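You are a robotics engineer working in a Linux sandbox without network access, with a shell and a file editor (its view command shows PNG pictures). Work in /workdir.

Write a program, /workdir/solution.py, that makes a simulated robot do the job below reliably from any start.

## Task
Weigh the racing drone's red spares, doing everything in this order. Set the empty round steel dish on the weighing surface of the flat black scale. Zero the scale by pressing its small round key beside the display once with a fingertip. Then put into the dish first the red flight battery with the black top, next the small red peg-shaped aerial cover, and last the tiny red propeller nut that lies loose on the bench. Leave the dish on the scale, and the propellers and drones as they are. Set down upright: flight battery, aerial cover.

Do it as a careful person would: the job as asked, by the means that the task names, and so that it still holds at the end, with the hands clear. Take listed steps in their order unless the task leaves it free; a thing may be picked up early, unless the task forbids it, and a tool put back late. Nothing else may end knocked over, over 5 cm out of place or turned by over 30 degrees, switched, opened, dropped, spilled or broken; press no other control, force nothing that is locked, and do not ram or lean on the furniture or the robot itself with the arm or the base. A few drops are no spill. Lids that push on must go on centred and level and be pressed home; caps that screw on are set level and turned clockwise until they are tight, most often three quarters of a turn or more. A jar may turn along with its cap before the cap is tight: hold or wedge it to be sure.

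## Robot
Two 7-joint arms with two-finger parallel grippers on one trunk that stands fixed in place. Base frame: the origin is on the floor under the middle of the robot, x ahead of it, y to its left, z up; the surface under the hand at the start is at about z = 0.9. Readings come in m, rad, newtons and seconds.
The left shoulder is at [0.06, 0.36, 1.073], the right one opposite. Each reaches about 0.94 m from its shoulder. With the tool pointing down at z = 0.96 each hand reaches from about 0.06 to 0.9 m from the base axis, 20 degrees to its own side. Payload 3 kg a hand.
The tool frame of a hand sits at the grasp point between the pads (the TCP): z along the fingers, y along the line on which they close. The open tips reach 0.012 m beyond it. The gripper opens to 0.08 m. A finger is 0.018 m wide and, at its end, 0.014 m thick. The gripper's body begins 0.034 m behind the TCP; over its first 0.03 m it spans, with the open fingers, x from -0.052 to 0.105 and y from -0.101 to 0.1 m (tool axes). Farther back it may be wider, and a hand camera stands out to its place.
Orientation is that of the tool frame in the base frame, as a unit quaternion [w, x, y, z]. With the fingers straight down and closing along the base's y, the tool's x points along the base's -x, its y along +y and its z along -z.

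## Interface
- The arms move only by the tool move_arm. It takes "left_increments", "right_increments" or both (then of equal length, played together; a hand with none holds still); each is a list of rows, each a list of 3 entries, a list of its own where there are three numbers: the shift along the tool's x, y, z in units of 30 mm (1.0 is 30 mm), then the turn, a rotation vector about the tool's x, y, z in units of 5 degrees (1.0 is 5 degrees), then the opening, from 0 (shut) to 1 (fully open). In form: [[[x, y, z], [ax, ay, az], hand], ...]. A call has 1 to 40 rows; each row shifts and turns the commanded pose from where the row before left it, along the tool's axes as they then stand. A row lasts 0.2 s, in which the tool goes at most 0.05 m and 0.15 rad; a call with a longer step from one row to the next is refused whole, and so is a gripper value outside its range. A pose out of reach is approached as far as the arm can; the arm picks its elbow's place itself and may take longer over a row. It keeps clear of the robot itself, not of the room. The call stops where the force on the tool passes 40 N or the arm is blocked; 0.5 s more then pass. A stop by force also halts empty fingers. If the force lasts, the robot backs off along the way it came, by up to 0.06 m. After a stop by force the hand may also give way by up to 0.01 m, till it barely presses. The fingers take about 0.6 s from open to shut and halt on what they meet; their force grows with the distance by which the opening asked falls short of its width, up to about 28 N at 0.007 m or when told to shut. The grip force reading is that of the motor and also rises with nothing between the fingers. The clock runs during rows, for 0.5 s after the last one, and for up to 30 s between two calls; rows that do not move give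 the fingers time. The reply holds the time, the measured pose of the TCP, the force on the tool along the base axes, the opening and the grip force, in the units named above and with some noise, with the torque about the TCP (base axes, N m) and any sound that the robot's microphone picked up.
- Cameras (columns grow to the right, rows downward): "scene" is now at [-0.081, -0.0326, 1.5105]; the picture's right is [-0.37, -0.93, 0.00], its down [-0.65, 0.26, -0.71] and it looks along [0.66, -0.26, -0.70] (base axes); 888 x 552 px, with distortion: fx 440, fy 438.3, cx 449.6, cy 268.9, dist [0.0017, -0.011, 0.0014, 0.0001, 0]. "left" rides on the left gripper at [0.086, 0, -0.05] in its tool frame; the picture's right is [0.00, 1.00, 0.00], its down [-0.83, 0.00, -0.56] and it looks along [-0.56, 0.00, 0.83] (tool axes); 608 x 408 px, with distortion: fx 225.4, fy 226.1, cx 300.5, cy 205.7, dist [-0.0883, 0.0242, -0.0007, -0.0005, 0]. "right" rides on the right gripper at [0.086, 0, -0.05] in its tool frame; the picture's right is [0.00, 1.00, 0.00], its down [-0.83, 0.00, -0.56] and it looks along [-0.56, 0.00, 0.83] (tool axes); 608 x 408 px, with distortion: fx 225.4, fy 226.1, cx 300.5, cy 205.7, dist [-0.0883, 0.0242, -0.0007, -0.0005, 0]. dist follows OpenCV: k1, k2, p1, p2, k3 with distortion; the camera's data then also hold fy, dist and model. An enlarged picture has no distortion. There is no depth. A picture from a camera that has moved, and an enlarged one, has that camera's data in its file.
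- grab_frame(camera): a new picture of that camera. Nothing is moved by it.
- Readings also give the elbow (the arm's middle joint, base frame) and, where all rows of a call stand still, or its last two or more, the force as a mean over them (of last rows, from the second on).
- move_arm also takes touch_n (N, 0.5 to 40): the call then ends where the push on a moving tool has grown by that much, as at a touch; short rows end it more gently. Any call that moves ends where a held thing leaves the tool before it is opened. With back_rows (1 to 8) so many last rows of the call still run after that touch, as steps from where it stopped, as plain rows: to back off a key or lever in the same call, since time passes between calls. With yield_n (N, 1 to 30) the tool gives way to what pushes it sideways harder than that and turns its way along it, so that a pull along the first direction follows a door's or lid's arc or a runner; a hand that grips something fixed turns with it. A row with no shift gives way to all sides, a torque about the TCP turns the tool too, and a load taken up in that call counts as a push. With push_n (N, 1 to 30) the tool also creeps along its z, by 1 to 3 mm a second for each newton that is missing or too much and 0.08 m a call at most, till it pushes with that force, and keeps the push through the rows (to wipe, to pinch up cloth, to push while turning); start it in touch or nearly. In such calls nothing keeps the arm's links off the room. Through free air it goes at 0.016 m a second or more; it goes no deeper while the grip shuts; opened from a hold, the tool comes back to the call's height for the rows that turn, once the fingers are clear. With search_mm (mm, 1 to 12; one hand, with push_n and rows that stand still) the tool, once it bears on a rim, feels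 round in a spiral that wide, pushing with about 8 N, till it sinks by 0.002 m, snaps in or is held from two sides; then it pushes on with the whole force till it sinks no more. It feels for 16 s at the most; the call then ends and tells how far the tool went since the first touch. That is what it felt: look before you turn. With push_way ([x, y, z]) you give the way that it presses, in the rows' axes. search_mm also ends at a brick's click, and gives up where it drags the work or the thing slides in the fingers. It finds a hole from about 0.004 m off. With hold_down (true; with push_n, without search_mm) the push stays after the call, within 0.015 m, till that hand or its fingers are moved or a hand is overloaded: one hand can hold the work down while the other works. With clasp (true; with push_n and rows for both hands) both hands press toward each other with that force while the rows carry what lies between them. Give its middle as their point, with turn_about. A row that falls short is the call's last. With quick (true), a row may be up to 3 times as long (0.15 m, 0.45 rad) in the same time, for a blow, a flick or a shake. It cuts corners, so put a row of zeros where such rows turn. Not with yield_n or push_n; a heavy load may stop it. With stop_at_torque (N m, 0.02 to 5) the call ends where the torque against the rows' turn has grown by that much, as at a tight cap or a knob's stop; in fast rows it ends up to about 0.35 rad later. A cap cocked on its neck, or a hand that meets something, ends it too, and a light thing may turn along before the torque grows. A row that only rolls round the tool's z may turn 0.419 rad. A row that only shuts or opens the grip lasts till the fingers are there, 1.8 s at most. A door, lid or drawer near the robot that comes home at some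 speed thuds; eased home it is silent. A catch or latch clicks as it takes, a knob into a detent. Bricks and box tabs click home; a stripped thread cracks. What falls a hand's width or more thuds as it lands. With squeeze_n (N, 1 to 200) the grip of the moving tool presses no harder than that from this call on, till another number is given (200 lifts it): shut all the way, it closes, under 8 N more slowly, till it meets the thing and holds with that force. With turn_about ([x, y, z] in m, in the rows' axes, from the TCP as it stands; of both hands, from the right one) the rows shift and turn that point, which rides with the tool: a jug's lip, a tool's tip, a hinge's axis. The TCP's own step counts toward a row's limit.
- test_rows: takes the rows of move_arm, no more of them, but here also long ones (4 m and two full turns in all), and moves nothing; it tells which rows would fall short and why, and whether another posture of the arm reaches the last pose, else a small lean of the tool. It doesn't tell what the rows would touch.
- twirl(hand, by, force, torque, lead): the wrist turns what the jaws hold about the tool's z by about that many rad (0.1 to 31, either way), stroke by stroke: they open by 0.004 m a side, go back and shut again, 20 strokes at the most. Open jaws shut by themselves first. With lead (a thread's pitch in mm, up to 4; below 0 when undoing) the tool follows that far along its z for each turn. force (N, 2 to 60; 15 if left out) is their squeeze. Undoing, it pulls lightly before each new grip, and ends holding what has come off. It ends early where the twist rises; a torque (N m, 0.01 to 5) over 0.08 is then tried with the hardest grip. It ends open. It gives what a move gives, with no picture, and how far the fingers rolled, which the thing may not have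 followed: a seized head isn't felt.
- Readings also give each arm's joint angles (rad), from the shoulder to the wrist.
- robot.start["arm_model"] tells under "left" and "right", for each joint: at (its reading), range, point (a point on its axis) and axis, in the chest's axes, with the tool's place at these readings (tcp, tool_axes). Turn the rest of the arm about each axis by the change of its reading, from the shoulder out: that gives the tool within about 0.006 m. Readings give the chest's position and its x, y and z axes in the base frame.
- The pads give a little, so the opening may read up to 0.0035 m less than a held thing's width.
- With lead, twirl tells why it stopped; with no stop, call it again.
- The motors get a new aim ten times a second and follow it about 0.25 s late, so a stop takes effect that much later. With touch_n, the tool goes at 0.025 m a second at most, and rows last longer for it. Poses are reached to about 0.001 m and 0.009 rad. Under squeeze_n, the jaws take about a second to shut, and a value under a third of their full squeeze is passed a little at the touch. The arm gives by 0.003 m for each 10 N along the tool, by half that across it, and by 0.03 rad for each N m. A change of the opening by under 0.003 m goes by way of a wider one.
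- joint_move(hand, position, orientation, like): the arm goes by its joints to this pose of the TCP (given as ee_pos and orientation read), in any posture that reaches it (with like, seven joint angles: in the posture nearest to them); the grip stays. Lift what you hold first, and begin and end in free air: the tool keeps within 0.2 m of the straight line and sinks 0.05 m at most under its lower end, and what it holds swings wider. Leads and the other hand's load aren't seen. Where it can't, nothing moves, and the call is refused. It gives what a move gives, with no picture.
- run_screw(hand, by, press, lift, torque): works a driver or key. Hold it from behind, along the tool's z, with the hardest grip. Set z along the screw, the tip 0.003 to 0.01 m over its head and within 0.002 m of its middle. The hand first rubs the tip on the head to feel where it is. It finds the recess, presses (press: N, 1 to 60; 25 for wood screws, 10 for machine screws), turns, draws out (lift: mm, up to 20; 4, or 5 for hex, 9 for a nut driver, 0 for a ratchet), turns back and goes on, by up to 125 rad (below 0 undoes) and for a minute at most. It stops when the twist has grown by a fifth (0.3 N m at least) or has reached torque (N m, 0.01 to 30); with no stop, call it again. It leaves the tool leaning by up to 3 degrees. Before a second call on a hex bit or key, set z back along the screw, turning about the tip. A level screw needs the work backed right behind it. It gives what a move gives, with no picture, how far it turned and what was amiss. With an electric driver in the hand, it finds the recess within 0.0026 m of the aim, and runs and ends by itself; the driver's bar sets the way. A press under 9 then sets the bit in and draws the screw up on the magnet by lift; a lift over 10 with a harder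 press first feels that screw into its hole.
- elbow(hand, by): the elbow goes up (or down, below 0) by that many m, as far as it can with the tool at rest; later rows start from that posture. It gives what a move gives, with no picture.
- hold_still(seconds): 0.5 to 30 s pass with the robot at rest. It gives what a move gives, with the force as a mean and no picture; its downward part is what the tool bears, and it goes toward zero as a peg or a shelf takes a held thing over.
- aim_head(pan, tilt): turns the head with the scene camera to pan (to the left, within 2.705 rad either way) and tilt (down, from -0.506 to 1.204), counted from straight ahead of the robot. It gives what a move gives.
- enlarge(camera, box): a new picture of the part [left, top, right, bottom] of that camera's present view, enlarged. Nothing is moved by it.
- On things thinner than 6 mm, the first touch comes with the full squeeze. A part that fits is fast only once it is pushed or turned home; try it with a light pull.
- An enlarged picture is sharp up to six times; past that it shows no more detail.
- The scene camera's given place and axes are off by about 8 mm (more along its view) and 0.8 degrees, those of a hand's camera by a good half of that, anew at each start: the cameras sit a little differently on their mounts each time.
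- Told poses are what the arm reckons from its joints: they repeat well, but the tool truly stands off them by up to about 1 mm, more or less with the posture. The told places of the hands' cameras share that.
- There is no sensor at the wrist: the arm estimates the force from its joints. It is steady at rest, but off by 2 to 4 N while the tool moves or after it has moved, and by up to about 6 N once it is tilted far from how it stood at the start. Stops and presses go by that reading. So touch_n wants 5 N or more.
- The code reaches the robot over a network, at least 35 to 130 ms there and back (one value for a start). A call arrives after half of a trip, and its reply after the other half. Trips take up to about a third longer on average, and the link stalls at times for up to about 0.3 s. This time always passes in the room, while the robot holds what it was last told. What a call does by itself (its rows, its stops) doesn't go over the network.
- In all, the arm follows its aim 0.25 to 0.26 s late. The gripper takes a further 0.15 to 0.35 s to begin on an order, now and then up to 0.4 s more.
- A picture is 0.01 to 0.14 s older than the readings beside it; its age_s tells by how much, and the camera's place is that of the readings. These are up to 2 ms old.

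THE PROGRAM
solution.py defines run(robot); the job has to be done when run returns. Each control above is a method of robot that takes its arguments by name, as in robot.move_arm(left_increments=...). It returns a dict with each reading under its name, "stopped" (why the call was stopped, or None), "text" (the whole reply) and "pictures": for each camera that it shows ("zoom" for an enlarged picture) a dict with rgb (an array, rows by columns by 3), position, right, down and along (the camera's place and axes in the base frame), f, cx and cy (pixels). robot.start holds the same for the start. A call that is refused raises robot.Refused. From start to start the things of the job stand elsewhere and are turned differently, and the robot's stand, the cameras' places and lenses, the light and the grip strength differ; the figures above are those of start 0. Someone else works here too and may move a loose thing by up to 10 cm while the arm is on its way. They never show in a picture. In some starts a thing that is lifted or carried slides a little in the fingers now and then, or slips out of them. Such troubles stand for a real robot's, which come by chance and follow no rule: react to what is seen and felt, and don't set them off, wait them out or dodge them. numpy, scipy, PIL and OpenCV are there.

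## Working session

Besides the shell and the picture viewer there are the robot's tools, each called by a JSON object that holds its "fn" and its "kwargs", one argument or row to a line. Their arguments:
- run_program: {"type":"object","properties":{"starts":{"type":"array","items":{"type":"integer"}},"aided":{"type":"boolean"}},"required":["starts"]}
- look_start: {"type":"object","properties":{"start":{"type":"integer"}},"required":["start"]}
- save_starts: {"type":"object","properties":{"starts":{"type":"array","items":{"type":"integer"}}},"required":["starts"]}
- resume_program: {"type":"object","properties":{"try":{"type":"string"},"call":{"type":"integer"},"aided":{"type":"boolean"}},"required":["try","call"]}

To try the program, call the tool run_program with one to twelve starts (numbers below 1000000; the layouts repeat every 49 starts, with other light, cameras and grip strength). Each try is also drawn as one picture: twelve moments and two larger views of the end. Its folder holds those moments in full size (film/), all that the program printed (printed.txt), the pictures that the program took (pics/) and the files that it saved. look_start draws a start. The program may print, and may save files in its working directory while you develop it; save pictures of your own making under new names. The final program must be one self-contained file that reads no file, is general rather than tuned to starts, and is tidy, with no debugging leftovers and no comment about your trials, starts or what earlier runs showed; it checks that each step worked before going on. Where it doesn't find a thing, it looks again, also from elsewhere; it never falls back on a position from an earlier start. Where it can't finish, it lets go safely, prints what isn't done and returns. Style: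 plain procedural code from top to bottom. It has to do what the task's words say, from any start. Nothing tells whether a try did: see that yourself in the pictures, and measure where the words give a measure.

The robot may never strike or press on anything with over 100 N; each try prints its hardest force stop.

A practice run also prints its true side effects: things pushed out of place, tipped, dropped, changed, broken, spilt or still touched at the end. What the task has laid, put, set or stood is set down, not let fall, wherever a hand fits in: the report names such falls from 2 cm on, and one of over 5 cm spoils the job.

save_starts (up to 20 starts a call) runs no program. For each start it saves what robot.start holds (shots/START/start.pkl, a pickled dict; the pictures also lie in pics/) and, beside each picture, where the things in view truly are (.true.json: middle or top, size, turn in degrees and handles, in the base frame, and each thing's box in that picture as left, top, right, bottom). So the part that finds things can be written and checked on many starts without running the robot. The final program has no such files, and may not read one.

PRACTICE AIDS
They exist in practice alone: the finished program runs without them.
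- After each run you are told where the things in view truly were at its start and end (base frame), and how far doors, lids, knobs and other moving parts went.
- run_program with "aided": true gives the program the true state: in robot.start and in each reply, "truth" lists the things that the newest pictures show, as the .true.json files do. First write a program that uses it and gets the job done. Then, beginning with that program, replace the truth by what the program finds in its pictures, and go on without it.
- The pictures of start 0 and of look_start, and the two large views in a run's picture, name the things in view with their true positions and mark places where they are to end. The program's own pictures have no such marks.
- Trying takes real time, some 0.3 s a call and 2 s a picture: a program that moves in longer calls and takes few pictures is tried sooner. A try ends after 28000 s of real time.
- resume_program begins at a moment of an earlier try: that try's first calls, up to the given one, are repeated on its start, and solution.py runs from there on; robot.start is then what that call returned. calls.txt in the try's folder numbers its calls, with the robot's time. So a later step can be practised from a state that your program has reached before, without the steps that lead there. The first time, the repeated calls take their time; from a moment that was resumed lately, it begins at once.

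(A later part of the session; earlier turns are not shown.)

```bash
cd /workdir && ls && cat build.sh && wc -l src/* && cat src/a_head.py src/c_plan.py
```

```text
build.sh
dev
pics
runs
shots
solution.py
src
start0
tmp
#!/bin/bash
# build.sh dev | final
cd /workdir
if [ "$1" = dev ]; then cat src/[a-z]_*.py > solution.py; else cat src/[a-y]_*.py | grep -v '#DEBUG' > solution.py; fi
python -c "import ast;ast.parse(open('solution.py').read())"; wc -l solution.py
  133 src/a_head.py
  318 src/b_pictures.py
  284 src/c_plan.py
  264 src/d_move.py
  240 src/e_job.py
   77 src/z_dev.py
 1316 total
"""Weigh the racing drone's red spares.

The hands first fly over the bench to calibrate the cameras, map the clutter and find the
things. Every grasp and set-down is then chosen for its clearance in that map, corrected by a
close look, and checked by the finger gap and by another look.
"""
import itertools

import cv2
import numpy as np
from scipy import ndimage
from scipy.optimize import least_squares
from scipy.spatial.transform import Rotation

UP = np.array([0.0, 0.0, 1.0])
BENCH = 0.9
SIDE = {'left': 1, 'right': -1}

# Shapes of the things, each in a frame at the middle of its foot with z up.
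HEIGHT = {'scale': 0.018, 'dish': 0.042, 'battery': 0.074, 'cover': 0.029, 'nut': 0.007}
RADIUS = {'scale': 0.095, 'dish': 0.074, 'battery': 0.025, 'cover': 0.0125, 'nut': 0.006}
DISH_FLOOR = (0.0615, 0.014)                # radius and height
PAN = np.array([-0.018, 0.0, 0.018])        # middle of the weighing surface
KEY = np.array([0.074, 0.049, 0.021])       # top of the zero key
DISPLAY = np.array([0.074, 0.0, 0.018])     # middle of the display
ZERO_WRITING = 0.036                        # "0 g" is shorter than this on it, a weight is longer

# The grid over the bench in which the clutter is mapped.
CELL = 0.004
CORNER = np.array([0.14, -0.62, BENCH])
CELLS = np.array([240, 300, 90])

# Directions, spread evenly over the sphere, from which the things' outlines are tabulated.
SIGHTS = np.array([(np.sqrt(1 - z * z) * np.cos(2.39996 * k), np.sqrt(1 - z * z) * np.sin(2.39996 * k), z)
                   for k, z in enumerate(np.linspace(-1, 1, 400))])

rng = np.random.default_rng(0)
state = {}      # the robot, its last readings and the maps
mounts = {}     # camera -> shift and turn of the camera on its mount
gains = {}      # camera -> white balance
things = {}     # name -> (position, axes) where it was last seen
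arms = {}       # hand -> commanded opening, elbow swivel and load


# ---------------------------------------------------------------- geometry

def unit(v):
    return v / np.maximum(np.linalg.norm(v, axis=-1, keepdims=True), 1e-9)


def dot(a, b):
    return (a * b).sum(-1, keepdims=True)


def norm(v):
    return np.linalg.norm(v, axis=-1)


def ramp(x, zero, one):
    return np.clip((x - zero) / (one - zero), 0, 1)


def apply(axes, v):
    return (axes @ np.asarray(v)[..., None])[..., 0]


def turn(order, *degrees):
    """Rotation matrices from Euler angles, which may be arrays."""
    angles = np.stack(np.broadcast_arrays(*degrees), -1).astype(float)
    return Rotation.from_euler(order, angles, degrees=True).as_matrix()


def spin(yaw):
    return turn('ZX', yaw, 0)


def tool_axes(yaw, lean=0, bank=0):
    """Fingers down, turned by yaw, banked along the closing line and leant about it."""
    return turn('ZXY', yaw, bank, lean) @ np.diag([-1.0, 1.0, -1.0])


def lattice(*ticks):
    return np.stack(np.meshgrid(*ticks, indexing='ij'), -1).reshape(-1, len(ticks))


def block(*excess):
    """Signed distance to a box or cylinder, from the excess over each of its bounds."""
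    excess = np.stack(excess)
    return np.sqrt((np.maximum(excess, 0) ** 2).sum(0)) + np.minimum(excess.max(0), 0)


def solid(name, points):
    """Signed distance to a thing from points in its own frame."""
    x, y, z = np.moveaxis(points, -1, 0)
    r, level = np.hypot(x, y), np.maximum(-z, z - HEIGHT[name])
    if name == 'scale':
        return block(block(abs(x) - 0.08, abs(y) - 0.059) - 0.015, level)
    if name == 'battery':
        return block(abs(x) - 0.0172, abs(y) - 0.0155, level + 0.002) - 0.002
    if name == 'dish':
        wall = 0.94 * (r - RADIUS[name]) + 0.34 * (HEIGHT[name] - z)
        return np.minimum(block(abs(wall + 0.001) - 0.0015, level),
                          block(wall, np.maximum(-z, z - DISH_FLOOR[1])))
    shaft, flange = (0.008, 0.003) if name == 'cover' else (0.0042, 0.002)
    return np.minimum(block(r - shaft, level), block(r - RADIUS[name], np.maximum(-z, z - flange)))


def distance_to(name, points):
    position, axes = things[name]
    return solid(name, (points - position) @ axes)


def point_of(name, local):
    position, axes = things[name]
    return position + apply(axes, local)


def middle(name):
    return point_of(name, UP * HEIGHT[name] / 2)


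def ground(name, points):
    """The points, lowered onto what would bear that thing there: bench, scale or dish."""
    points = points * [1, 1, 0] + UP * BENCH
    if name != 'scale':
        points[..., 2] += HEIGHT['scale'] * (distance_to('scale', points + UP * 0.01) < 0)
    if name not in ('scale', 'dish'):
        floor = point_of('dish', UP * DISH_FLOOR[1])
        inside = norm((points - floor)[..., :2]) < DISH_FLOOR[0]
        points[..., 2] = np.where(inside, floor[2], points[..., 2])
    return points


# ---------------------------------------------------------------- the shape of the arms

def beads(start, end, radius, count):
    return [(*point, radius) for point in np.linspace(start, end, count)]


# The right arm's links (length, offset, twist) and joint ranges; the left arm is its mirror image.
LINKS = [(0, 0, 0), (0, 0, -90), (0, 0.316, 90), (0.0825, 0, 90), (-0.0825, 0.384, -90), (0, 0, 90), (0.088, 0, 90)]
RANGES = np.array([[-2.8, -1.67, -2.8, 0.15, -2.8, -0.52, -3.6], [2.8, 1.67, 2.8, 2.9, 2.8, 3.0, 2.03]])

# Spheres (x, y, z, radius) that fill the links, by the number of the link's frame; 7 is the tool's.
BULK = {
    1: beads((0, -0.08, 0), (0, -0.19, 0), 0.062, 4),
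    2: beads((0, 0, -0.1), (0, 0, -0.06), 0.06, 2) + beads((0.0825, 0.02, 0), (0.0825, 0.06, 0), 0.058, 2)
    + [(0.04, 0.03, -0.035, 0.06)],
    3: beads((0, 0, 0.02), (0, 0, 0.06), 0.058, 2) + beads((-0.0825, 0.06, 0), (-0.0825, 0.1, 0), 0.058, 2)
    + [(-0.04, 0.035, 0.03, 0.06)],
    4: beads((0, 0, -0.25), (0, 0, -0.2), 0.057, 3) + beads((0, 0.025, -0.16), (0, 0.06, -0.1), 0.048, 3)
    + beads((0, 0.08, -0.07), (0, 0.08, 0), 0.048, 3) + [(0, 0.04, 0, 0.052)],
    5: [(0, 0, -0.005, 0.052), (0.045, 0, 0, 0.05)] + beads((0.088, 0.035, 0), (0.088, -0.02, 0), 0.047, 3),
    6: [(0, 0, 0.07, 0.047), (0.035, 0.035, 0.08, 0.028), (0.05, 0.05, 0.083, 0.022)],
    7: beads((0, -0.085, -0.052), (0, 0.085, -0.052), 0.021, 12) + beads((0, -0.08, -0.085), (0, 0.08, -0.085), 0.025, 8)
    + [(0.093, 0, -0.066, 0.022)] + beads((0.04, 0, -0.091), (0.07, 0, -0.079), 0.008, 3)
    + [(-0.047, y, z, 0.006) for y in (-0.012, 0.012) for z in (-0.053, -0.08)],
}
FINGER = np.array([(x, y, z) for x in (-0.008, 0.008) for z, inner, outer in (
    (0.011, 0.001, 0.014), (-0.004, 0.001, 0.016), (-0.012, 0.001, 0.024), (-0.021, 0.008, 0.033), (-0.03, 0.008, 0.04))
    for y in (inner, (inner + outer) / 2, outer)])
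COMFORT = np.array([0.025] * 6 + [0.014, 0.006])    # room wanted by the links, the hand and the fingers
HAND_CAMERA = np.array([0.086, 0.0, -0.05])


def shoulder(hand):
    return np.array([0.06, 0.36 * SIDE[hand], 1.073])


def frames(hand, joints):
    """Position and axes of each link, and last of the tool, at these joint angles."""
    mirror = np.diag([1.0, -SIDE[hand], 1.0])
    angles = np.degrees(joints) * [1, 1, 1, -1, 1, -1, 1] + [0, 0, 0, 0, 0, 180, 45]
    position, axes, chain = shoulder(hand), mirror, []
    for k, (length, offset, twist) in enumerate(LINKS):
        position = position + length * axes[..., 0]
        axes = axes @ turn('XZ', twist, angles[..., k])
        position = position + offset * axes[..., 2]
        chain.append((position, axes))
    return chain + [(position + 0.207 * axes[..., 2], axes @ spin(135) @ mirror)]


def posture(hand, position, axes, swivel):
    """Joint angles for a stance (a tool pose, and the elbow's swing inward in degrees), and if it has any."""
    def angle(start, end, about):
        return np.arctan2(dot(np.cross(start, end), about), dot(start, end))

    mirror = np.array([1.0, -SIDE[hand], 1.0])
    along, closing = axes[..., 2] * mirror, axes[..., 1] * mirror * mirror[1]
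    upper, lower = np.hypot(0.316, 0.0825), np.hypot(0.384, 0.0825)
    flange = (position - shoulder(hand)) * mirror - 0.207 * along
    aside = unit(np.cross(flange, along))
    swivel = np.radians(swivel)[..., None]
    roll = 0 * swivel
    for k in range(14):     # bisect for where the wrist sits around the tool's axis
        knuckle = np.cos(roll) * np.cross(along, aside) + np.sin(roll) * aside
        wrist = flange - 0.088 * knuckle
        span, out = norm(wrist)[..., None], unit(wrist)
        inward = unit(np.cross(UP, out))
        bulge = np.cos(swivel) * np.cross(out, inward) + np.sin(swivel) * inward
        rise, fall = (np.arccos(np.clip((a * a + span * span - b * b) / (2 * a * span), -1, 1)) + np.arcsin(0.0825 / a)
                      for a, b in ((upper, lower), (lower, upper)))
        forearm = np.cos(fall) * out - np.sin(fall) * bulge
        miss = dot(forearm, np.cross(knuckle, along))
        roll = roll + np.sign(miss) * 0.7 / 2 ** k
    arm = np.cos(rise) * out + np.sin(rise) * bulge
    elbow_axis, wrist_axis = np.cross(bulge, out), unit(np.cross(forearm, along))
    joints = np.concatenate([
        np.arctan2(arm[..., 1:2], arm[..., :1]), np.arccos(arm[..., 2:]),
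        angle(unit(np.cross(UP, arm)), elbow_axis, arm), rise + fall,
        angle(elbow_axis, wrist_axis, forearm), angle(forearm, along, wrist_axis),
        (angle(wrist_axis, closing, along) + 3.927) % (2 * np.pi) - 3.927], -1)
    back = joints[..., :3] * [1, -1, 1] - np.pi * np.sign(joints[..., :3]) * [1, 0, 1]
    joints[..., :3] = np.where(abs(joints[..., 2:3]) > 2.4, back, joints[..., :3])
    return joints, ((abs(miss) < 1e-3) & (dot(forearm, knuckle) > 0.15) & (span < upper + lower - 0.0005)
                    & (joints > RANGES[0]) & (joints < RANGES[1])).all(-1)


def swivel_of(hand, joints):
    elbow, wrist = (link[0] - shoulder(hand) for link in frames(hand, joints)[3:5])
    leftward = unit(np.cross(UP, wrist))
    return -SIDE[hand] * np.degrees(np.arctan2(elbow @ leftward, elbow @ np.cross(unit(wrist), leftward)))


def stretched(joints):
    return joints[..., 3] < 1.25


def raised(hand, stance, height):
    """A stance that much higher: straight up, or where the arm is stretched, about the shoulder and a little back."""
    position, axes, swivel = stance
    if not stretched(posture(hand, *stance)[0]):
        return position + UP * height, axes, swivel
    arm = position - shoulder(hand)
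    lift = Rotation.from_rotvec(unit(np.cross(arm, UP)) * height / norm(arm[:2])).as_matrix()
    return shoulder(hand) + lift @ arm * (1 - 0.12 * min(height, 0.15)), lift @ axes, swivel


# ---------------------------------------------------------------- choosing grasps and places

def room(points, without=None):
    """Distance from points to the bench, the clutter and all things but one."""
    cells = np.moveaxis((points - CORNER) / CELL, -1, 0)
    free = np.minimum(ndimage.map_coordinates(state['room'], cells, order=1, mode='nearest'), points[..., 2] - BENCH)
    for name in things.keys() - {without}:
        near = abs(points - middle(name)).max(-1) < RADIUS[name] + 0.11
        free[near] = np.minimum(free[near], distance_to(name, points[near]) - 0.004 * (name == 'battery'))
    return free


def placed(position, axes, points):
    return position[..., None, :] + points @ np.swapaxes(axes, -1, -2)


def clearances(hand, joints, gap, without, floor):
    """The room around each part of the arm, last the fingers, whose tips may come down to the floor."""
    chain, parts = frames(hand, joints), []
    for link, spheres in BULK.items():
        spheres = np.array(spheres)
        parts.append((room(placed(*chain[link], spheres[:, :3]), without) - spheres[:, 3]).min(-1))
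    fingers = FINGER + [0, gap / 2, 0]
    points = placed(*chain[7], np.r_[fingers, fingers * [1, -1, 1]])
    points[..., 2] = np.maximum(points[..., 2], floor + 0.007)
    return np.stack(parts + [room(points, without).min(-1) - 0.001], -1)


def ease(hand, joints, gap, without=None, floor=BENCH, wanted=COMFORT):
    """A mark for the arm's clearance in each posture: 1 is as wanted, -0.5 is touching."""
    shares = clearances(hand, joints, gap, without, floor) / wanted
    return np.interp(shares.min(-1), (-9, 0, 0.5, 1), (-18, -0.5, 0.5, 1))


def strain(joints):
    """A cost for postures with the wrist rolled nearly to its stop, or the elbow nearly straight."""
    return 0.2 * ramp(abs(joints[..., 6] - RANGES[:, 6].mean()), 2.3, 2.8) + 0.3 * ramp(joints[..., 3], 0.72, 0.54)


def hull(name):
    """Points around a thing, in its own frame."""
    yaws, levels = lattice(range(0, 360, 15), (0, 0.5, 1)).T
    return RADIUS[name] * spin(yaws)[..., 0] + HEIGHT[name] * levels[:, None] * UP


def upright(name):
    return things[name][1][2, 2] > 0.9


OPENING = {'dish': 0.03, 'battery': 0.054, 'cover': 0.038, 'nut': 0.026}
GRIPPED = {'dish': (0.0015, 0.012), 'battery': (0.029, 0.044), 'cover': (0.011, 0.028), 'nut': (0.003, 0.014)}


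def grasp_stances(name, choices):
    """Stances for grasps given as (yaw, lean, bank, swivel, height of the grip, way short of the axis)."""
    position, axes = things[name]
    yaw, lean, bank, swivel, height, short = choices.T
    points = position + height[:, None] * axes[:, 2]
    if name == 'battery' or not upright(name):
        column, step = (0, 90) if upright(name) else (2, 180)
        heading = np.degrees(np.arctan2(axes[1, column], axes[0, column]))
        yaw = heading + step * np.round((yaw - heading) / step)
    elif name == 'dish':
        side = np.where(bank > 0, 1, -1)
        points = points - 0.069 * side[:, None] * spin(yaw)[..., 1]
        bank = 17 * side
    tool = tool_axes(yaw, lean, bank)
    points = points + short[:, None] * spin(yaw)[..., 0]
    tips = abs(tool[:, 2]) @ [0.009, OPENING[name] / 2 + 0.012, 0.012]
    points[:, 2] = np.maximum(points[:, 2], ground(name, middle(name))[2] + tips + 0.001)
    return points, tool, swivel


def plan_grasps(hand, name):
    """The best ways for a hand to grasp a thing, no two alike: a list of (merit, stance)."""
    lean, bank, height, short = {
        'dish': ((-15, 25), 1, (0.03, 0.034), 0), 'battery': ((-20, 45), 0, (0.055, 0.066), 0),
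        'cover': ((-20, 56), 12, (0.02, 0.026), 0.008), 'nut': ((-5, 8), 0, (0, 0), 0)}[name]
    if not upright(name):
        lean, bank, height, short = (-60, 60), 0, (0.66 * HEIGHT[name], 0.72 * HEIGHT[name]), 0
    low, high = np.array([(-200, 200), lean, (-bank, bank), (-30, 100), height, (0, short)]).T
    plain = np.array([0, 0, 0, 0, height[0], 0])
    choices = rng.uniform(low, high, (12000, 6))
    choices[:600] = np.where(rng.random((600, 6)) < [0, 0.4, 0.9 * (name != 'dish'), 1, 0.5, 1], plain, choices[:600])
    for shrink in (0.06, 0.05, 0.04, 0.03, 0.02, 0.015, 0.01, 0):
        position, axes, swivel = grasp_stances(name, choices)
        joints, reached = posture(hand, position, axes, swivel)
        usable = np.flatnonzero(reached & (stretched(joints) | (swivel == 0)))[:2500]
        choices, position, axes, joints = choices[usable], position[usable], axes[usable], joints[usable]
        if not len(usable):
            return []
        eye = position + apply(axes, HAND_CAMERA) + UP * 0.05
        sight = room(np.linspace(eye, middle(name) + UP * 0.015, 14, axis=1), name).min(1)
        merit = (ease(hand, joints, OPENING[name], name, ground(name, middle(name))[2])
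                 - abs(choices - plain) @ [0, 0.004 * upright(name), 0.01, 0.001, 12, 40]
                 - 0.2 * ramp(sight, 0.012, 0) - 0.1 * stretched(joints) - strain(joints)
                 - 0.1 * (name == 'battery') * abs(axes[..., 1] @ things[name][1][:, 1]))
        order = np.argsort(-merit)
        kinds = np.c_[np.arctan2(axes[:, 1, 1], axes[:, 0, 1]) // 0.5, np.round(choices[:, 1] / 10)]
        best = order[np.sort(np.unique(kinds[order], axis=0, return_index=True)[1])][:50]
        grasps = [(merit[k], (position[k], axes[k], choices[k, 3])) for k in best]
        parents = np.repeat(choices[np.r_[order[:15], best[:15]]], 30, 0)
        noise = rng.normal(size=parents.shape) * (high - low) * shrink * [0.5, 1, 4, 1, 4, 4]
        noise[parents[:, 3] == 0, 3] = 0
        choices = np.r_[choices[best], np.clip(parents + noise, low, high)]
    return grasps


def held_as(name, stance):
    """A thing's pose in the frame of the tool."""
    position, axes = things[name]
    return (position - stance[0]) @ stance[1], stance[1].T @ axes


def plan_place(hand, name, held, grasp, goals):
    """The best of the goals (positions, axes, costs) for a thing held since that grasp: merit and stance."""
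    spots, turned, costs = goals
    axes = turned @ held[1].T
    position = spots - apply(axes, held[0])
    joints, reached = posture(hand, position, axes, np.zeros(len(axes)))
    usable = np.flatnonzero(reached & ~stretched(joints))
    if not len(usable):
        return -9, None
    merit = ease(hand, joints[usable], OPENING[name] - 0.004, name, spots[0, 2]) - costs[usable]
    merit -= strain(joints[usable]) + 0.03 * abs(joints[usable, 6] - posture(hand, *grasp)[0][6])
    best = usable[merit.argmax()]
    return merit.max(), (position[best], axes[best], 0.0)


def plan_transfer(name, grasps, goals):
    """Of grasps (merit, hand, stance), the one that best allows one of the goals: merit, hand, stance."""
    best, best_rank = (-9, None, None), -99
    for merit, hand, stance in grasps[:40]:
        if 1.3 * merit + 0.3 < best_rank + 0.03:
            break
        place = plan_place(hand, name, held_as(name, stance), stance, goals)[0]
        rank = min(merit, place) + 0.3 * (merit + place)
        if rank > best_rank:
            best, best_rank = (min(merit, place), hand, stance), rank
    return best


def standing(spots, costs, step):
    """Goals for a thing upright on each of the spots, turned every way."""
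    yaws = np.arange(0, 360, step)
    return np.repeat(spots, len(yaws), 0), spin(np.tile(yaws, len(spots))), np.repeat(costs, len(yaws))


def on_scale(name):
    return standing(point_of('scale', PAN)[None], [0.0], 5)


def in_dish(name):
    """Goals on a ring in the dish, well apart from what is there already."""
    ring = {'battery': 0.029, 'cover': 0.036, 'nut': 0.035}[name]
    spots = point_of('dish', UP * DISH_FLOOR[1]) + ring * spin(np.arange(0, 360, 20))[..., 0]
    costs = np.zeros(len(spots))
    for other in things.keys() - {'scale', 'dish', name}:
        costs += 3 * ramp(distance_to(other, spots + UP * 0.002) - RADIUS[name], 0.012, 0)
    if name == 'battery':
        costs += 0.4 * ramp(norm(spots - shoulder('right')) - norm(spots - shoulder('right')).min(), 0, 2 * ring)
    return standing(spots[costs < 1], costs[costs < 1], 15)


def on_bench(name):
    """Goals on the widest stretches of bare bench near the scale."""
    spots = bench_cells()[::3, ::3].reshape(-1, 3)
    width = ndimage.distance_transform_edt(state['bare'] & (state['heights'] == 0), CELL)[::3, ::3].ravel()
    for other in things.keys() - {name}:
        width = np.minimum(width, distance_to(other, spots + UP * 0.005) - 0.01)
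    costs = (ramp(width, 0.07, 0.02) + 0.5 * norm(spots - middle(name))
             + 3 * (norm(spots - shoulder('right')) - 0.6).clip(0))
    chosen = []
    while len(chosen) < 6:
        apart = [norm(spots - spots[k]) > 0.05 for k in chosen]
        chosen.append(np.where(np.all(apart, 0), costs, 99).argmin())
    return standing(spots[chosen], costs[chosen] - costs.min(), 15)
```

```bash
cd /workdir && cat src/d_move.py src/e_job.py
```

```text
# ---------------------------------------------------------------- moving

def command(control, **arguments):
    """Call a control that gives readings, and keep them; gives why it stopped early, if it did."""
    state['readings'] = getattr(state['robot'], control)(**arguments)
    return state['readings']['stopped']


def reading(hand, what):
    return np.array(state['readings'][f'{hand}_{what}'])


def stance_of(hand):
    axes = Rotation.from_quat(np.roll(reading(hand, 'orientation'), -1)).as_matrix()
    return reading(hand, 'ee_pos'), axes, arms[hand]['swivel']


def arrived(hand, stance):
    return norm(stance_of(hand)[0] - stance[0]) < 0.004


def gripping(hand, name):
    least, most = GRIPPED[name]
    return least < reading(hand, 'finger_gap') < most


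def still_held(hand):
    """Note where the load is now, if there is one, and tell if the fingers still have it."""
    if arms[hand]['load']:
        name, (position, axes) = arms[hand]['load']
        tool, tool_turn, _ = stance_of(hand)
        things[name] = (tool + tool_turn @ position, tool_turn @ axes)
        if not gripping(hand, name):
            print(f'The {name} slipped from the fingers.')
            arms[hand]['load'] = None
    return arms[hand]['load'] is not None


def send_rows(hand, rows, **options):
    """Play rows of (shift in m, turn in rad), both in the tool's axes."""
    rows = [[(shift / 0.03).tolist(), (np.degrees(twist) / 5).tolist(), arms[hand]['gap'] / 0.08]
            for shift, twist in rows]
    for first in range(0, len(rows), 40):
        stopped = command('move_arm', **{f'{hand}_increments': rows[first:first + 40]}, **options)
        if stopped:
            return stopped
    return None


def follow(hand, poses, step=0.025, **options):
    """Move the tool through poses in straight lines, by at most step a row."""
    rows, (position, axes, _) = [], stance_of(hand)
    for target, target_axes in poses:
        twist = Rotation.from_matrix(axes.T @ target_axes).as_rotvec()
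        count = int(max(norm(target - position) / step, norm(twist) / 0.12)) + 1
        for _ in range(count):
            rows.append(((target - position) @ axes / count, twist / count))
            axes = axes @ Rotation.from_rotvec(twist / count).as_matrix()
        position = target
    return send_rows(hand, rows, **options)


def set_gap(hand, gap, **options):
    arms[hand]['gap'] = gap
    send_rows(hand, [(np.zeros(3), np.zeros(3))] * 2, **options)


def swing(hand, postures):
    """Go through postures joint by joint, which keeps the elbow where it was planned."""
    for joints in postures:
        position, axes = frames(hand, joints)[-1]
        like = joints - arms[hand]['drift']
        try:
            stopped = command('joint_move', hand=hand, position=position.tolist(), like=like.tolist(),
                              orientation=np.roll(Rotation.from_matrix(axes).as_quat(), 1).tolist())
            arms[hand]['drift'] = np.clip(reading(hand, 'joint angles') - like, -0.2, 0.2)
        except state['robot'].Refused:
            stopped = follow(hand, [(position, axes)], 0.015)
        arms[hand]['swivel'] = swivel_of(hand, joints)
        if stopped:
            return stopped
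    return None


def shift_to(hand, stance, step=0.02, **options):
    """A short move to a stance, with nothing in the way."""
    joints, reached = posture(hand, *stance)
    here = stance_of(hand)
    arms[hand]['swivel'] = stance[2]
    if reached and stretched(joints):
        start, known = posture(hand, *here)
        start = start if known else reading(hand, 'joint angles')
        return swing(hand, np.linspace(start, joints, int(norm(stance[0] - here[0]) / (2.5 * step)) + 2)[1:])
    return follow(hand, [stance[:2]], step, **options)


def between(corners, step):
    """Postures along the lines that join these ones, no joint turning by more than step at a time."""
    return np.vstack([np.linspace(start, end, int(abs(end - start).max() / step) + 2)[1:]
                      for start, end in zip(corners, corners[1:])])


def route(hand, goal):
    """The lowest clear way to a stance: up, across by the joints, down. Gives the ends and corners of the middle part.

    A stretched arm may first draw back. Its links need no more room than they have at either end.
    """
    ends, gap = (stance_of(hand), goal), float(reading(hand, 'finger_gap'))
    name, held = arms[hand]['load'] or (None, None)
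    wanted, options = COMFORT.copy(), []
    for end in ends:
        wanted[:4] = clearances(hand, posture(hand, *end)[0], gap, name, BENCH)[:4].clip(0.006, wanted[:4])
    for level in np.arange(min(end[0][2] for end in ends), 1.36, 0.012):
        above = [raised(hand, end, max(level - end[0][2], 0)) for end in ends]
        ways = [[posture(hand, *stance)[0] for stance in above]]
        for (position, axes, swivel), joints in zip(above, ways[0]):
            back, reached = posture(hand, position - 0.1 * unit((position - shoulder(hand)) * [1, 1, 0]), axes, swivel)
            if reached and stretched(joints):
                ways.append([ways[0][0], back, ways[0][1]])
        for corners in ways:
            path = np.vstack([corners[0], between(corners, 0.05)])
            share = ease(hand, path, gap, name, BENCH, wanted).min()
            if name:
                swept = placed(*frames(hand, path)[-1], placed(*held, hull(name)))
                share = min(share, room(swept, name).min() / 0.014)
            options.append((share - 1.5 * level - 0.02 * len(corners), above, corners))
        if max(option[0] for option in options) > 0.96 - 1.5 * level - 0.01:
            break
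    return max(options, key=lambda option: option[0])[1:]


def travel(hand, goal):
    """Take a hand, and what it holds, over everything in its way to a stance. Tells if both got there."""
    loaded = arms[hand]['load'] is not None
    for _ in range(3):
        (above_start, above_goal), corners = route(hand, goal)
        if not stretched(np.array(corners)).any():
            arms[hand]['swivel'] = 0.0
            across = list(zip(*frames(hand, between(corners, 0.3))[-1]))[:-1]
            follow(hand, [above_start[:2], *across, above_goal[:2], goal[:2]], 0.018 if loaded else 0.035)
        elif not (shift_to(hand, above_start) or swing(hand, between(corners, 0.3))):
            shift_to(hand, goal)
        if loaded and not still_held(hand):
            return False
        if arrived(hand, goal):
            return True
    return False


def park(hand):
    if not arms[hand]['parked']:
        travel(hand, (np.array([0.42, 0.45 * SIDE[hand], 1.33]), tool_axes(-50 * SIDE[hand]), 0.0))
        arms[hand]['parked'] = True


def engage(hand):
    """One hand works at a time; the other one waits high at its side."""
    park('left' if hand == 'right' else 'right')
    arms[hand]['parked'] = False


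# ---------------------------------------------------------------- looking

def snap(camera, box=None):
    if camera in SIDE:
        command('hold_still', seconds=0.5)
    if box:
        picture = state['robot'].enlarge(camera=camera, box=box)['pictures']['zoom']
    else:
        picture = state['robot'].grab_frame(camera=camera)['pictures'][camera]
    view = make_view(camera, picture)
    if camera in SIDE:
        mask_fingers(view, *stance_of(camera)[:2], reading(camera, 'finger_gap'))
    if gains:
        classify(view)
    return view


def snap_head(point):
    """An enlarged picture from the head around a point."""
    size = np.array(state['head']['seen'].shape[::-1])
    corner = np.clip(project(state['head'], point) - size / 4.4, 0, size - size / 2.2 - 1)
    return snap('scene', np.r_[corner, corner + size / 2.2].astype(int).tolist())


# Where each hand stops to look on its flight over the bench.
LOOKOUTS = {
    'left': [(x, y, 1.24) for x, y in ((0.33, 0.3), (0.37, 0.2), (0.47, 0.25), (0.5, 0.13),
                                       (0.6, 0.17), (0.66, 0.08), (0.75, 0.1))],
    'right': [(x, y, 1.19) for x, y in ((0.42, -0.28), (0.47, -0.2), (0.57, -0.24), (0.6, -0.13),
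                                        (0.68, -0.14), (0.72, -0.05), (0.78, -0.1))],
}
FOUND = {'scale': 0.5, 'dish': 0.55, 'battery': 0.5, 'cover': 0.6, 'nut': 0.45}


def survey():
    """Fly both hands over the bench, calibrate the cameras, map the clutter and find the things."""
    command('aim_head', pan=-0.1, tilt=0.75)
    for hand in SIDE:
        position, axes, _ = stance_of(hand)
        follow(hand, [(position * [1, 1, 0] + UP * 1.28, axes),
                      (np.array([0.42, 0.45 * SIDE[hand], 1.33]), tool_axes(0))], 0.04)
        arms[hand]['gap'] = 0.004
    state['head'] = snap('scene')
    overviews, views = [state['head'], snap_head(np.array([0.55, -0.08, BENCH]))], []
    for hand, lookouts in LOOKOUTS.items():
        for k, lookout in enumerate(lookouts):
            axes = tool_axes((30 - 36 * k) * SIDE[hand], 15 if k % 2 else 30)
            for aside in (-0.02, 0.02):
                follow(hand, [(lookout + aside * axes[:, 1], axes)], 0.04)
                views.append(snap(hand))
        follow(hand, [(np.array([0.42, 0.45 * SIDE[hand], 1.33]), tool_axes(-50 * SIDE[hand]))], 0.04)
    calibrate(overviews + views)
    for camera in mounts:
        gains[camera] = white_balance([view for view in overviews + views if view['camera'] == camera])
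    for view in overviews + views:
        classify(view)
    map_heights(views)
    for name in HEIGHT:
        if not accept(name, locate(name, overviews + views[::2], np.array([0.62, 0.0, BENCH]), 0.45)):
            if not accept(name, locate(name, views[1::2], np.array([0.62, 0.0, BENCH]), 0.55), 0.8):
                raise RuntimeError(f'the {name} is nowhere to be seen')
    map_clutter()


def accept(name, fit, strictness=1.0):
    """Take a fit as the thing's pose if it is good enough."""
    good = fit[0] > FOUND[name] * strictness
    if good:
        things[name] = fit[1:]
    return good


def look_over(point, yaw, height=0.19):
    """A view down on a point from a free hand, with the tool turned as near to that yaw as it can be."""
    yaws, leans, backs, rises = lattice(range(-180, 180, 20), (15, 35), (0, 0.06, 0.12), (0, 0.05, 0.1, 0.16)).T
    axes, options = tool_axes(yaws, leans), []
    for hand in SIDE:
        eye = point - backs[:, None] * unit((point - shoulder(hand)) * [1, 1, 0]) + UP * (height + rises[:, None])
        position = eye - apply(axes, HAND_CAMERA) - 0.05 * spin(yaws)[..., 0]
        joints, reached = posture(hand, position, axes, 0 * yaws)
        merit = (3 * ease(hand, joints, 0.04) + 0.5 * np.cos(np.radians(yaws - yaw)) - 4 * backs - 4 * rises
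                 + 20 * (room(position) - 0.06).clip(max=0) - 0.5 * arms[hand]['parked']
                 - 0.5 * stretched(joints) - 3 * strain(joints) - 9 * ~reached)
        options.append((merit.max(), hand, (position[merit.argmax()], axes[merit.argmax()], 0.0)))
    _, hand, stance = max(options, key=lambda option: option[0])
    engage(hand)
    travel(hand, stance)
    return snap(hand)


def search(name):
    """Find a thing that may have moved: first around where it was, then all over the bench."""
    last = ground(name, middle(name))
    around = [np.array([x, y, BENCH]) for x in (0.4, 0.6, 0.8) for y in (-0.25, -0.05, 0.15)]
    for point in [last] + sorted(around, key=lambda spot: norm(spot - last)):
        views = []
        for yaw in (170, 90, 10):
            views.append(look_over(point, yaw if point[1] < 0.15 else -yaw))
        if accept(name, locate(name, views + [snap_head(point)], point, 0.18)):
            return
    raise RuntimeError(f'the {name} is nowhere to be seen')


# ---------------------------------------------------------------- picking and placing

def all_grasps(name):
    grasps = [(merit - 0.1 * (hand == 'left'), hand, stance)
              for hand in SIDE for merit, stance in plan_grasps(hand, name)]
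    if not grasps:
        raise RuntimeError(f'the {name} is out of reach')
    return sorted(grasps, key=lambda grasp: -grasp[0])


def pick(hand, name, stance, strictness):
    """Come down on a thing, looking at it on the way, grip it and lift it. Tells if that worked."""
    engage(hand)
    arms[hand]['gap'] = OPENING[name]
    over = {'dish': 0.05, 'battery': 0.045, 'cover': 0.032, 'nut': 0.02}[name]
    if not travel(hand, raised(hand, stance, over + 0.05)):
        return False
    for height in (over, 0):
        before = middle(name)
        if not accept(name, refine(name, [snap(hand)], *things[name], 0.003), strictness):
            return False
        if norm(middle(name) - before) > 0.008:
            return False
        stance = (stance[0] + middle(name) - before, *stance[1:])
        shift_to(hand, raised(hand, stance, height), 0.005, touch_n=9)
    if arrived(hand, stance):
        if name == 'nut':   # it is so flat that the fingertips have to feel for what it lies on
            follow(hand, [(stance[0] - UP * 0.006, stance[1])], 0.001, touch_n=5)
            follow(hand, [(stance_of(hand)[0] + UP * 0.0007, stance[1])])
        set_gap(hand, 0.0, squeeze_n=14 if name == 'nut' else 200)
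    if arms[hand]['gap'] or not gripping(hand, name):
        set_gap(hand, OPENING[name])
        shift_to(hand, raised(hand, stance, over))
        return False
    position, axes = held_as(name, stance_of(hand))
    if name != 'dish':
        position[1] -= (position - axes[:, 2] * (position @ axes[:, 2]))[1]     # the fingers centre it
    arms[hand]['load'] = (name, (position, axes))
    draw_out(hand, name)
    shift_to(hand, raised(hand, stance_of(hand), 0.02), 0.008)
    return still_held(hand)


def draw_out(hand, name):
    """Slide the load out from under whatever overhangs it, such as a propeller's blade."""
    position, axes, swivel = stance_of(hand)
    far, yaws = lattice(np.arange(0, 0.04, 0.005), range(0, 360, 20)).T
    shifts = far[:, None] * spin(yaws)[..., 0]
    points = point_of(name, hull(name)) + UP * 0.015
    if room(points + UP * 0.02, name).min() < 0.008:
        joints, reached = posture(hand, position + shifts, axes, np.full(len(shifts), swivel))
        merit = (ramp(room(points + shifts[:, None], name).min(1), 0, 0.014)
                 + ease(hand, joints, OPENING[name], name) - 8 * far - 9 * ~reached)
        shift = shifts[merit.argmax()]
        for share in (0, 1):
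            shift_to(hand, (position + share * shift + UP * 0.002, axes, swivel), 0.005)


def lower(hand):
    """Lower the load till it touches. Tells if that was low enough for it to be borne."""
    name = arms[hand]['load'][0]
    snap(hand), snap_head(middle(name))  #DEBUG
    for _ in range(4):
        position, axes, _ = stance_of(hand)
        drop = point_of(name, hull(name))[:, 2].min() - ground(name, middle(name))[2]
        touched = follow(hand, [(position - UP * (max(drop, 0) + 0.008), axes)], 0.002, touch_n=6)
        if not still_held(hand):
            break
        if touched and position[2] - stance_of(hand)[0][2] > drop - 0.016:
            return True
    return False


def let_go(hand):
    """Open the fingers, at first only a little, and rise clear of the load."""
    name = arms[hand]['load'][0]
    set_gap(hand, float(reading(hand, 'finger_gap')) + 0.006)
    set_gap(hand, OPENING[name] - 0.004)
    arms[hand]['load'] = None
    position, axes = things[name]
    things[name] = (ground(name, position), spin(np.degrees(np.arctan2(axes[1, 0], axes[0, 0]))))
    shift_to(hand, raised(hand, stance_of(hand), 0.08), 0.01)


def put(hand, goals):
    """Set the load down on the best of the goals, or else on the bench. Tells if it was held to the end."""
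    name, held = arms[hand]['load']
    for places in (goals, on_bench):
        stance = plan_place(hand, name, held, stance_of(hand), places(name))[1]
        borne = stance and travel(hand, raised(hand, stance, 0.025)) and lower(hand)
        if not still_held(hand):
            return False
        if borne:
            break
    let_go(hand)
    return True


def transfer(name, goals, strictness):
    """One attempt at moving a thing to a goal, or to a better place for a new grasp; then look at it."""
    grasps = all_grasps(name)
    merit, hand, stance = plan_transfer(name, grasps, goals(name))
    if merit < min(grasps[0][0] - 0.15, 0.6) or not upright(name):
        goals = on_bench
        merit, hand, stance = plan_transfer(name, grasps, goals(name))
    if hand is None:
        raise RuntimeError(f'there is no way to grasp the {name}')
    done = pick(hand, name, stance, strictness) and put(hand, goals)
    if not (done and accept(name, locate(name, [snap(hand)], things[name][0], 0.025))):
        search(name)
    return done


def in_place(name):
    """Whether a thing, as last seen, is where the job wants it."""
    if name == 'dish':
        return norm(things[name][0] - point_of('scale', PAN)) < 0.014
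    inside = norm(things[name][0] - point_of('dish', UP * DISH_FLOOR[1])) < DISH_FLOOR[0] - RADIUS[name] / 2
    return inside and upright(name)


def bring(name, goals):
    """Move a thing to one of the goals. Where it is found again unmoved, a poorer close look will do."""
    strictness = 0.75
    for _ in range(8):
        before = middle(name)
        done = transfer(name, goals, strictness)
        if (done and upright(name)) if goals is on_bench else in_place(name):
            return
        strictness = strictness - 0.3 if norm(middle(name) - before) < 0.005 else 0.75
    raise RuntimeError(f'the {name} does not get to its place')


def cut_off(name):
    """Whether the dish and the battery, once on the scale, would be in the arm's way to a thing."""
    now, actual = all_grasps(name)[0][0], dict(things)
    for other, goals in (('dish', on_scale), ('battery', in_dish)):
        spots, axes, costs = goals(other)
        things[other] = (spots[costs.argmin()], axes[0])
    later = all_grasps(name)[0][0]
    things.update(actual)
    state['cut'] = now, later  #DEBUG
    return later < now - 0.15


# ---------------------------------------------------------------- the scale

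def read_display():
    """Look at the display: how long its writing is, or None if it is not where it should be."""
    view = look_over(point_of('scale', DISPLAY), 150)
    step = 0.0005
    across, along = np.arange(-0.018, 0.018, step), np.arange(-0.036, 0.036, step)
    row, column, _ = pixels(view, point_of('scale', DISPLAY + lattice(across, along, [0])))
    green = (view['classes'][row, column, GREEN] > 128).reshape(len(across), -1)
    light = view['colour'][row, column, 1].reshape(green.shape)
    green = ndimage.binary_opening(green).astype(np.uint8)
    state['green'] = green.mean()  #DEBUG
    if green.mean() < 0.15:
        return None
    face = cv2.fillConvexPoly(green.copy(), cv2.convexHull(cv2.findNonZero(green)), 1)
    ink = ndimage.binary_erosion(face, iterations=6) & (light < 0.78 * np.median(light[green > 0]))
    written = np.flatnonzero(ndimage.binary_opening(ink).sum(0) > 2)
    return np.ptp(written) * step if len(written) else None


def press_key():
    """Press the zero key with the shut fingertips, turned for the most room. Tells if it clicked."""
    yaws = np.arange(-180.0, 180, 5)
    position, axes, options = point_of('scale', KEY) + UP * 0.012, tool_axes(yaws), []
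    for hand in SIDE:
        joints, reached = posture(hand, position, axes, 0 * yaws)
        merit = ease(hand, joints, 0.0, 'scale') - strain(joints) - 9 * ~reached - 0.1 * (hand == 'left')
        options.append((merit.max(), hand, (position, axes[merit.argmax()], 0.0)))
    _, hand, stance = max(options, key=lambda option: option[0])
    engage(hand)
    arms[hand]['gap'] = 0.0
    if not travel(hand, raised(hand, stance, 0.06)):
        return False
    shift_to(hand, raised(hand, stance, 0.012))
    follow(hand, [(stance[0] - UP * 0.006, stance[1])], 0.002, touch_n=7)
    clicked = 'click' in state['readings']['text']
    shift_to(hand, raised(hand, stance, 0.06))
    return clicked


def zero_scale():
    """Press the key with the dish in its place; a press that took is never repeated."""
    for _ in range(4):
        before = read_display()
        if before is None:
            search('scale')
        if not in_place('dish'):
            bring('dish', on_scale)
            continue
        clicked = press_key()
        after = read_display()
        if after and after < ZERO_WRITING:
            return
        if clicked:
            print('The key clicked, but zero could not be read on the display.')
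            return
    raise RuntimeError('the zero key does not respond')


# ---------------------------------------------------------------- the job

def check_result():
    """Look into the dish from three sides, and say what is not in its place."""
    views = [look_over(things['dish'][0], yaw, 0.22) for yaw in (170, 90, 10)]
    for name in ('dish', 'battery', 'cover', 'nut'):
        if not (accept(name, locate(name, views, things[name][0], 0.03), 0.7) and in_place(name)):
            print(f'Not done: the {name} is not seen in its place.')


def run(robot):
    state.update(robot=robot, readings=robot.start,
                 outlines={name: outline(name, 0.35 * SIGHTS, 500) for name in HEIGHT})
    mounts.update({camera: np.zeros(6) for camera in ('scene', 'left', 'right')})
    arms.update({hand: {'gap': 0.08, 'swivel': 0.0, 'drift': 0.0, 'load': None, 'parked': True} for hand in SIDE})
    to_do = ['dish onto the scale', 'zeroing', 'battery into the dish', 'cover into the dish', 'nut into the dish']
    try:
        survey()
        if cut_off('cover'):
            bring('cover', on_bench)
        bring('dish', on_scale)
        to_do.pop(0)
        zero_scale()
        to_do.pop(0)
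        for name in ('battery', 'cover', 'nut'):
            bring(name, in_dish)
            to_do.pop(0)
        check_result()
    except (RuntimeError, robot.Refused) as trouble:
        print(f'Stopped because {trouble}. Not done: {", ".join(to_do) or "the last check"}.')
    for hand in SIDE:
        if still_held(hand):
            put(hand, on_bench)
        park(hand)
```

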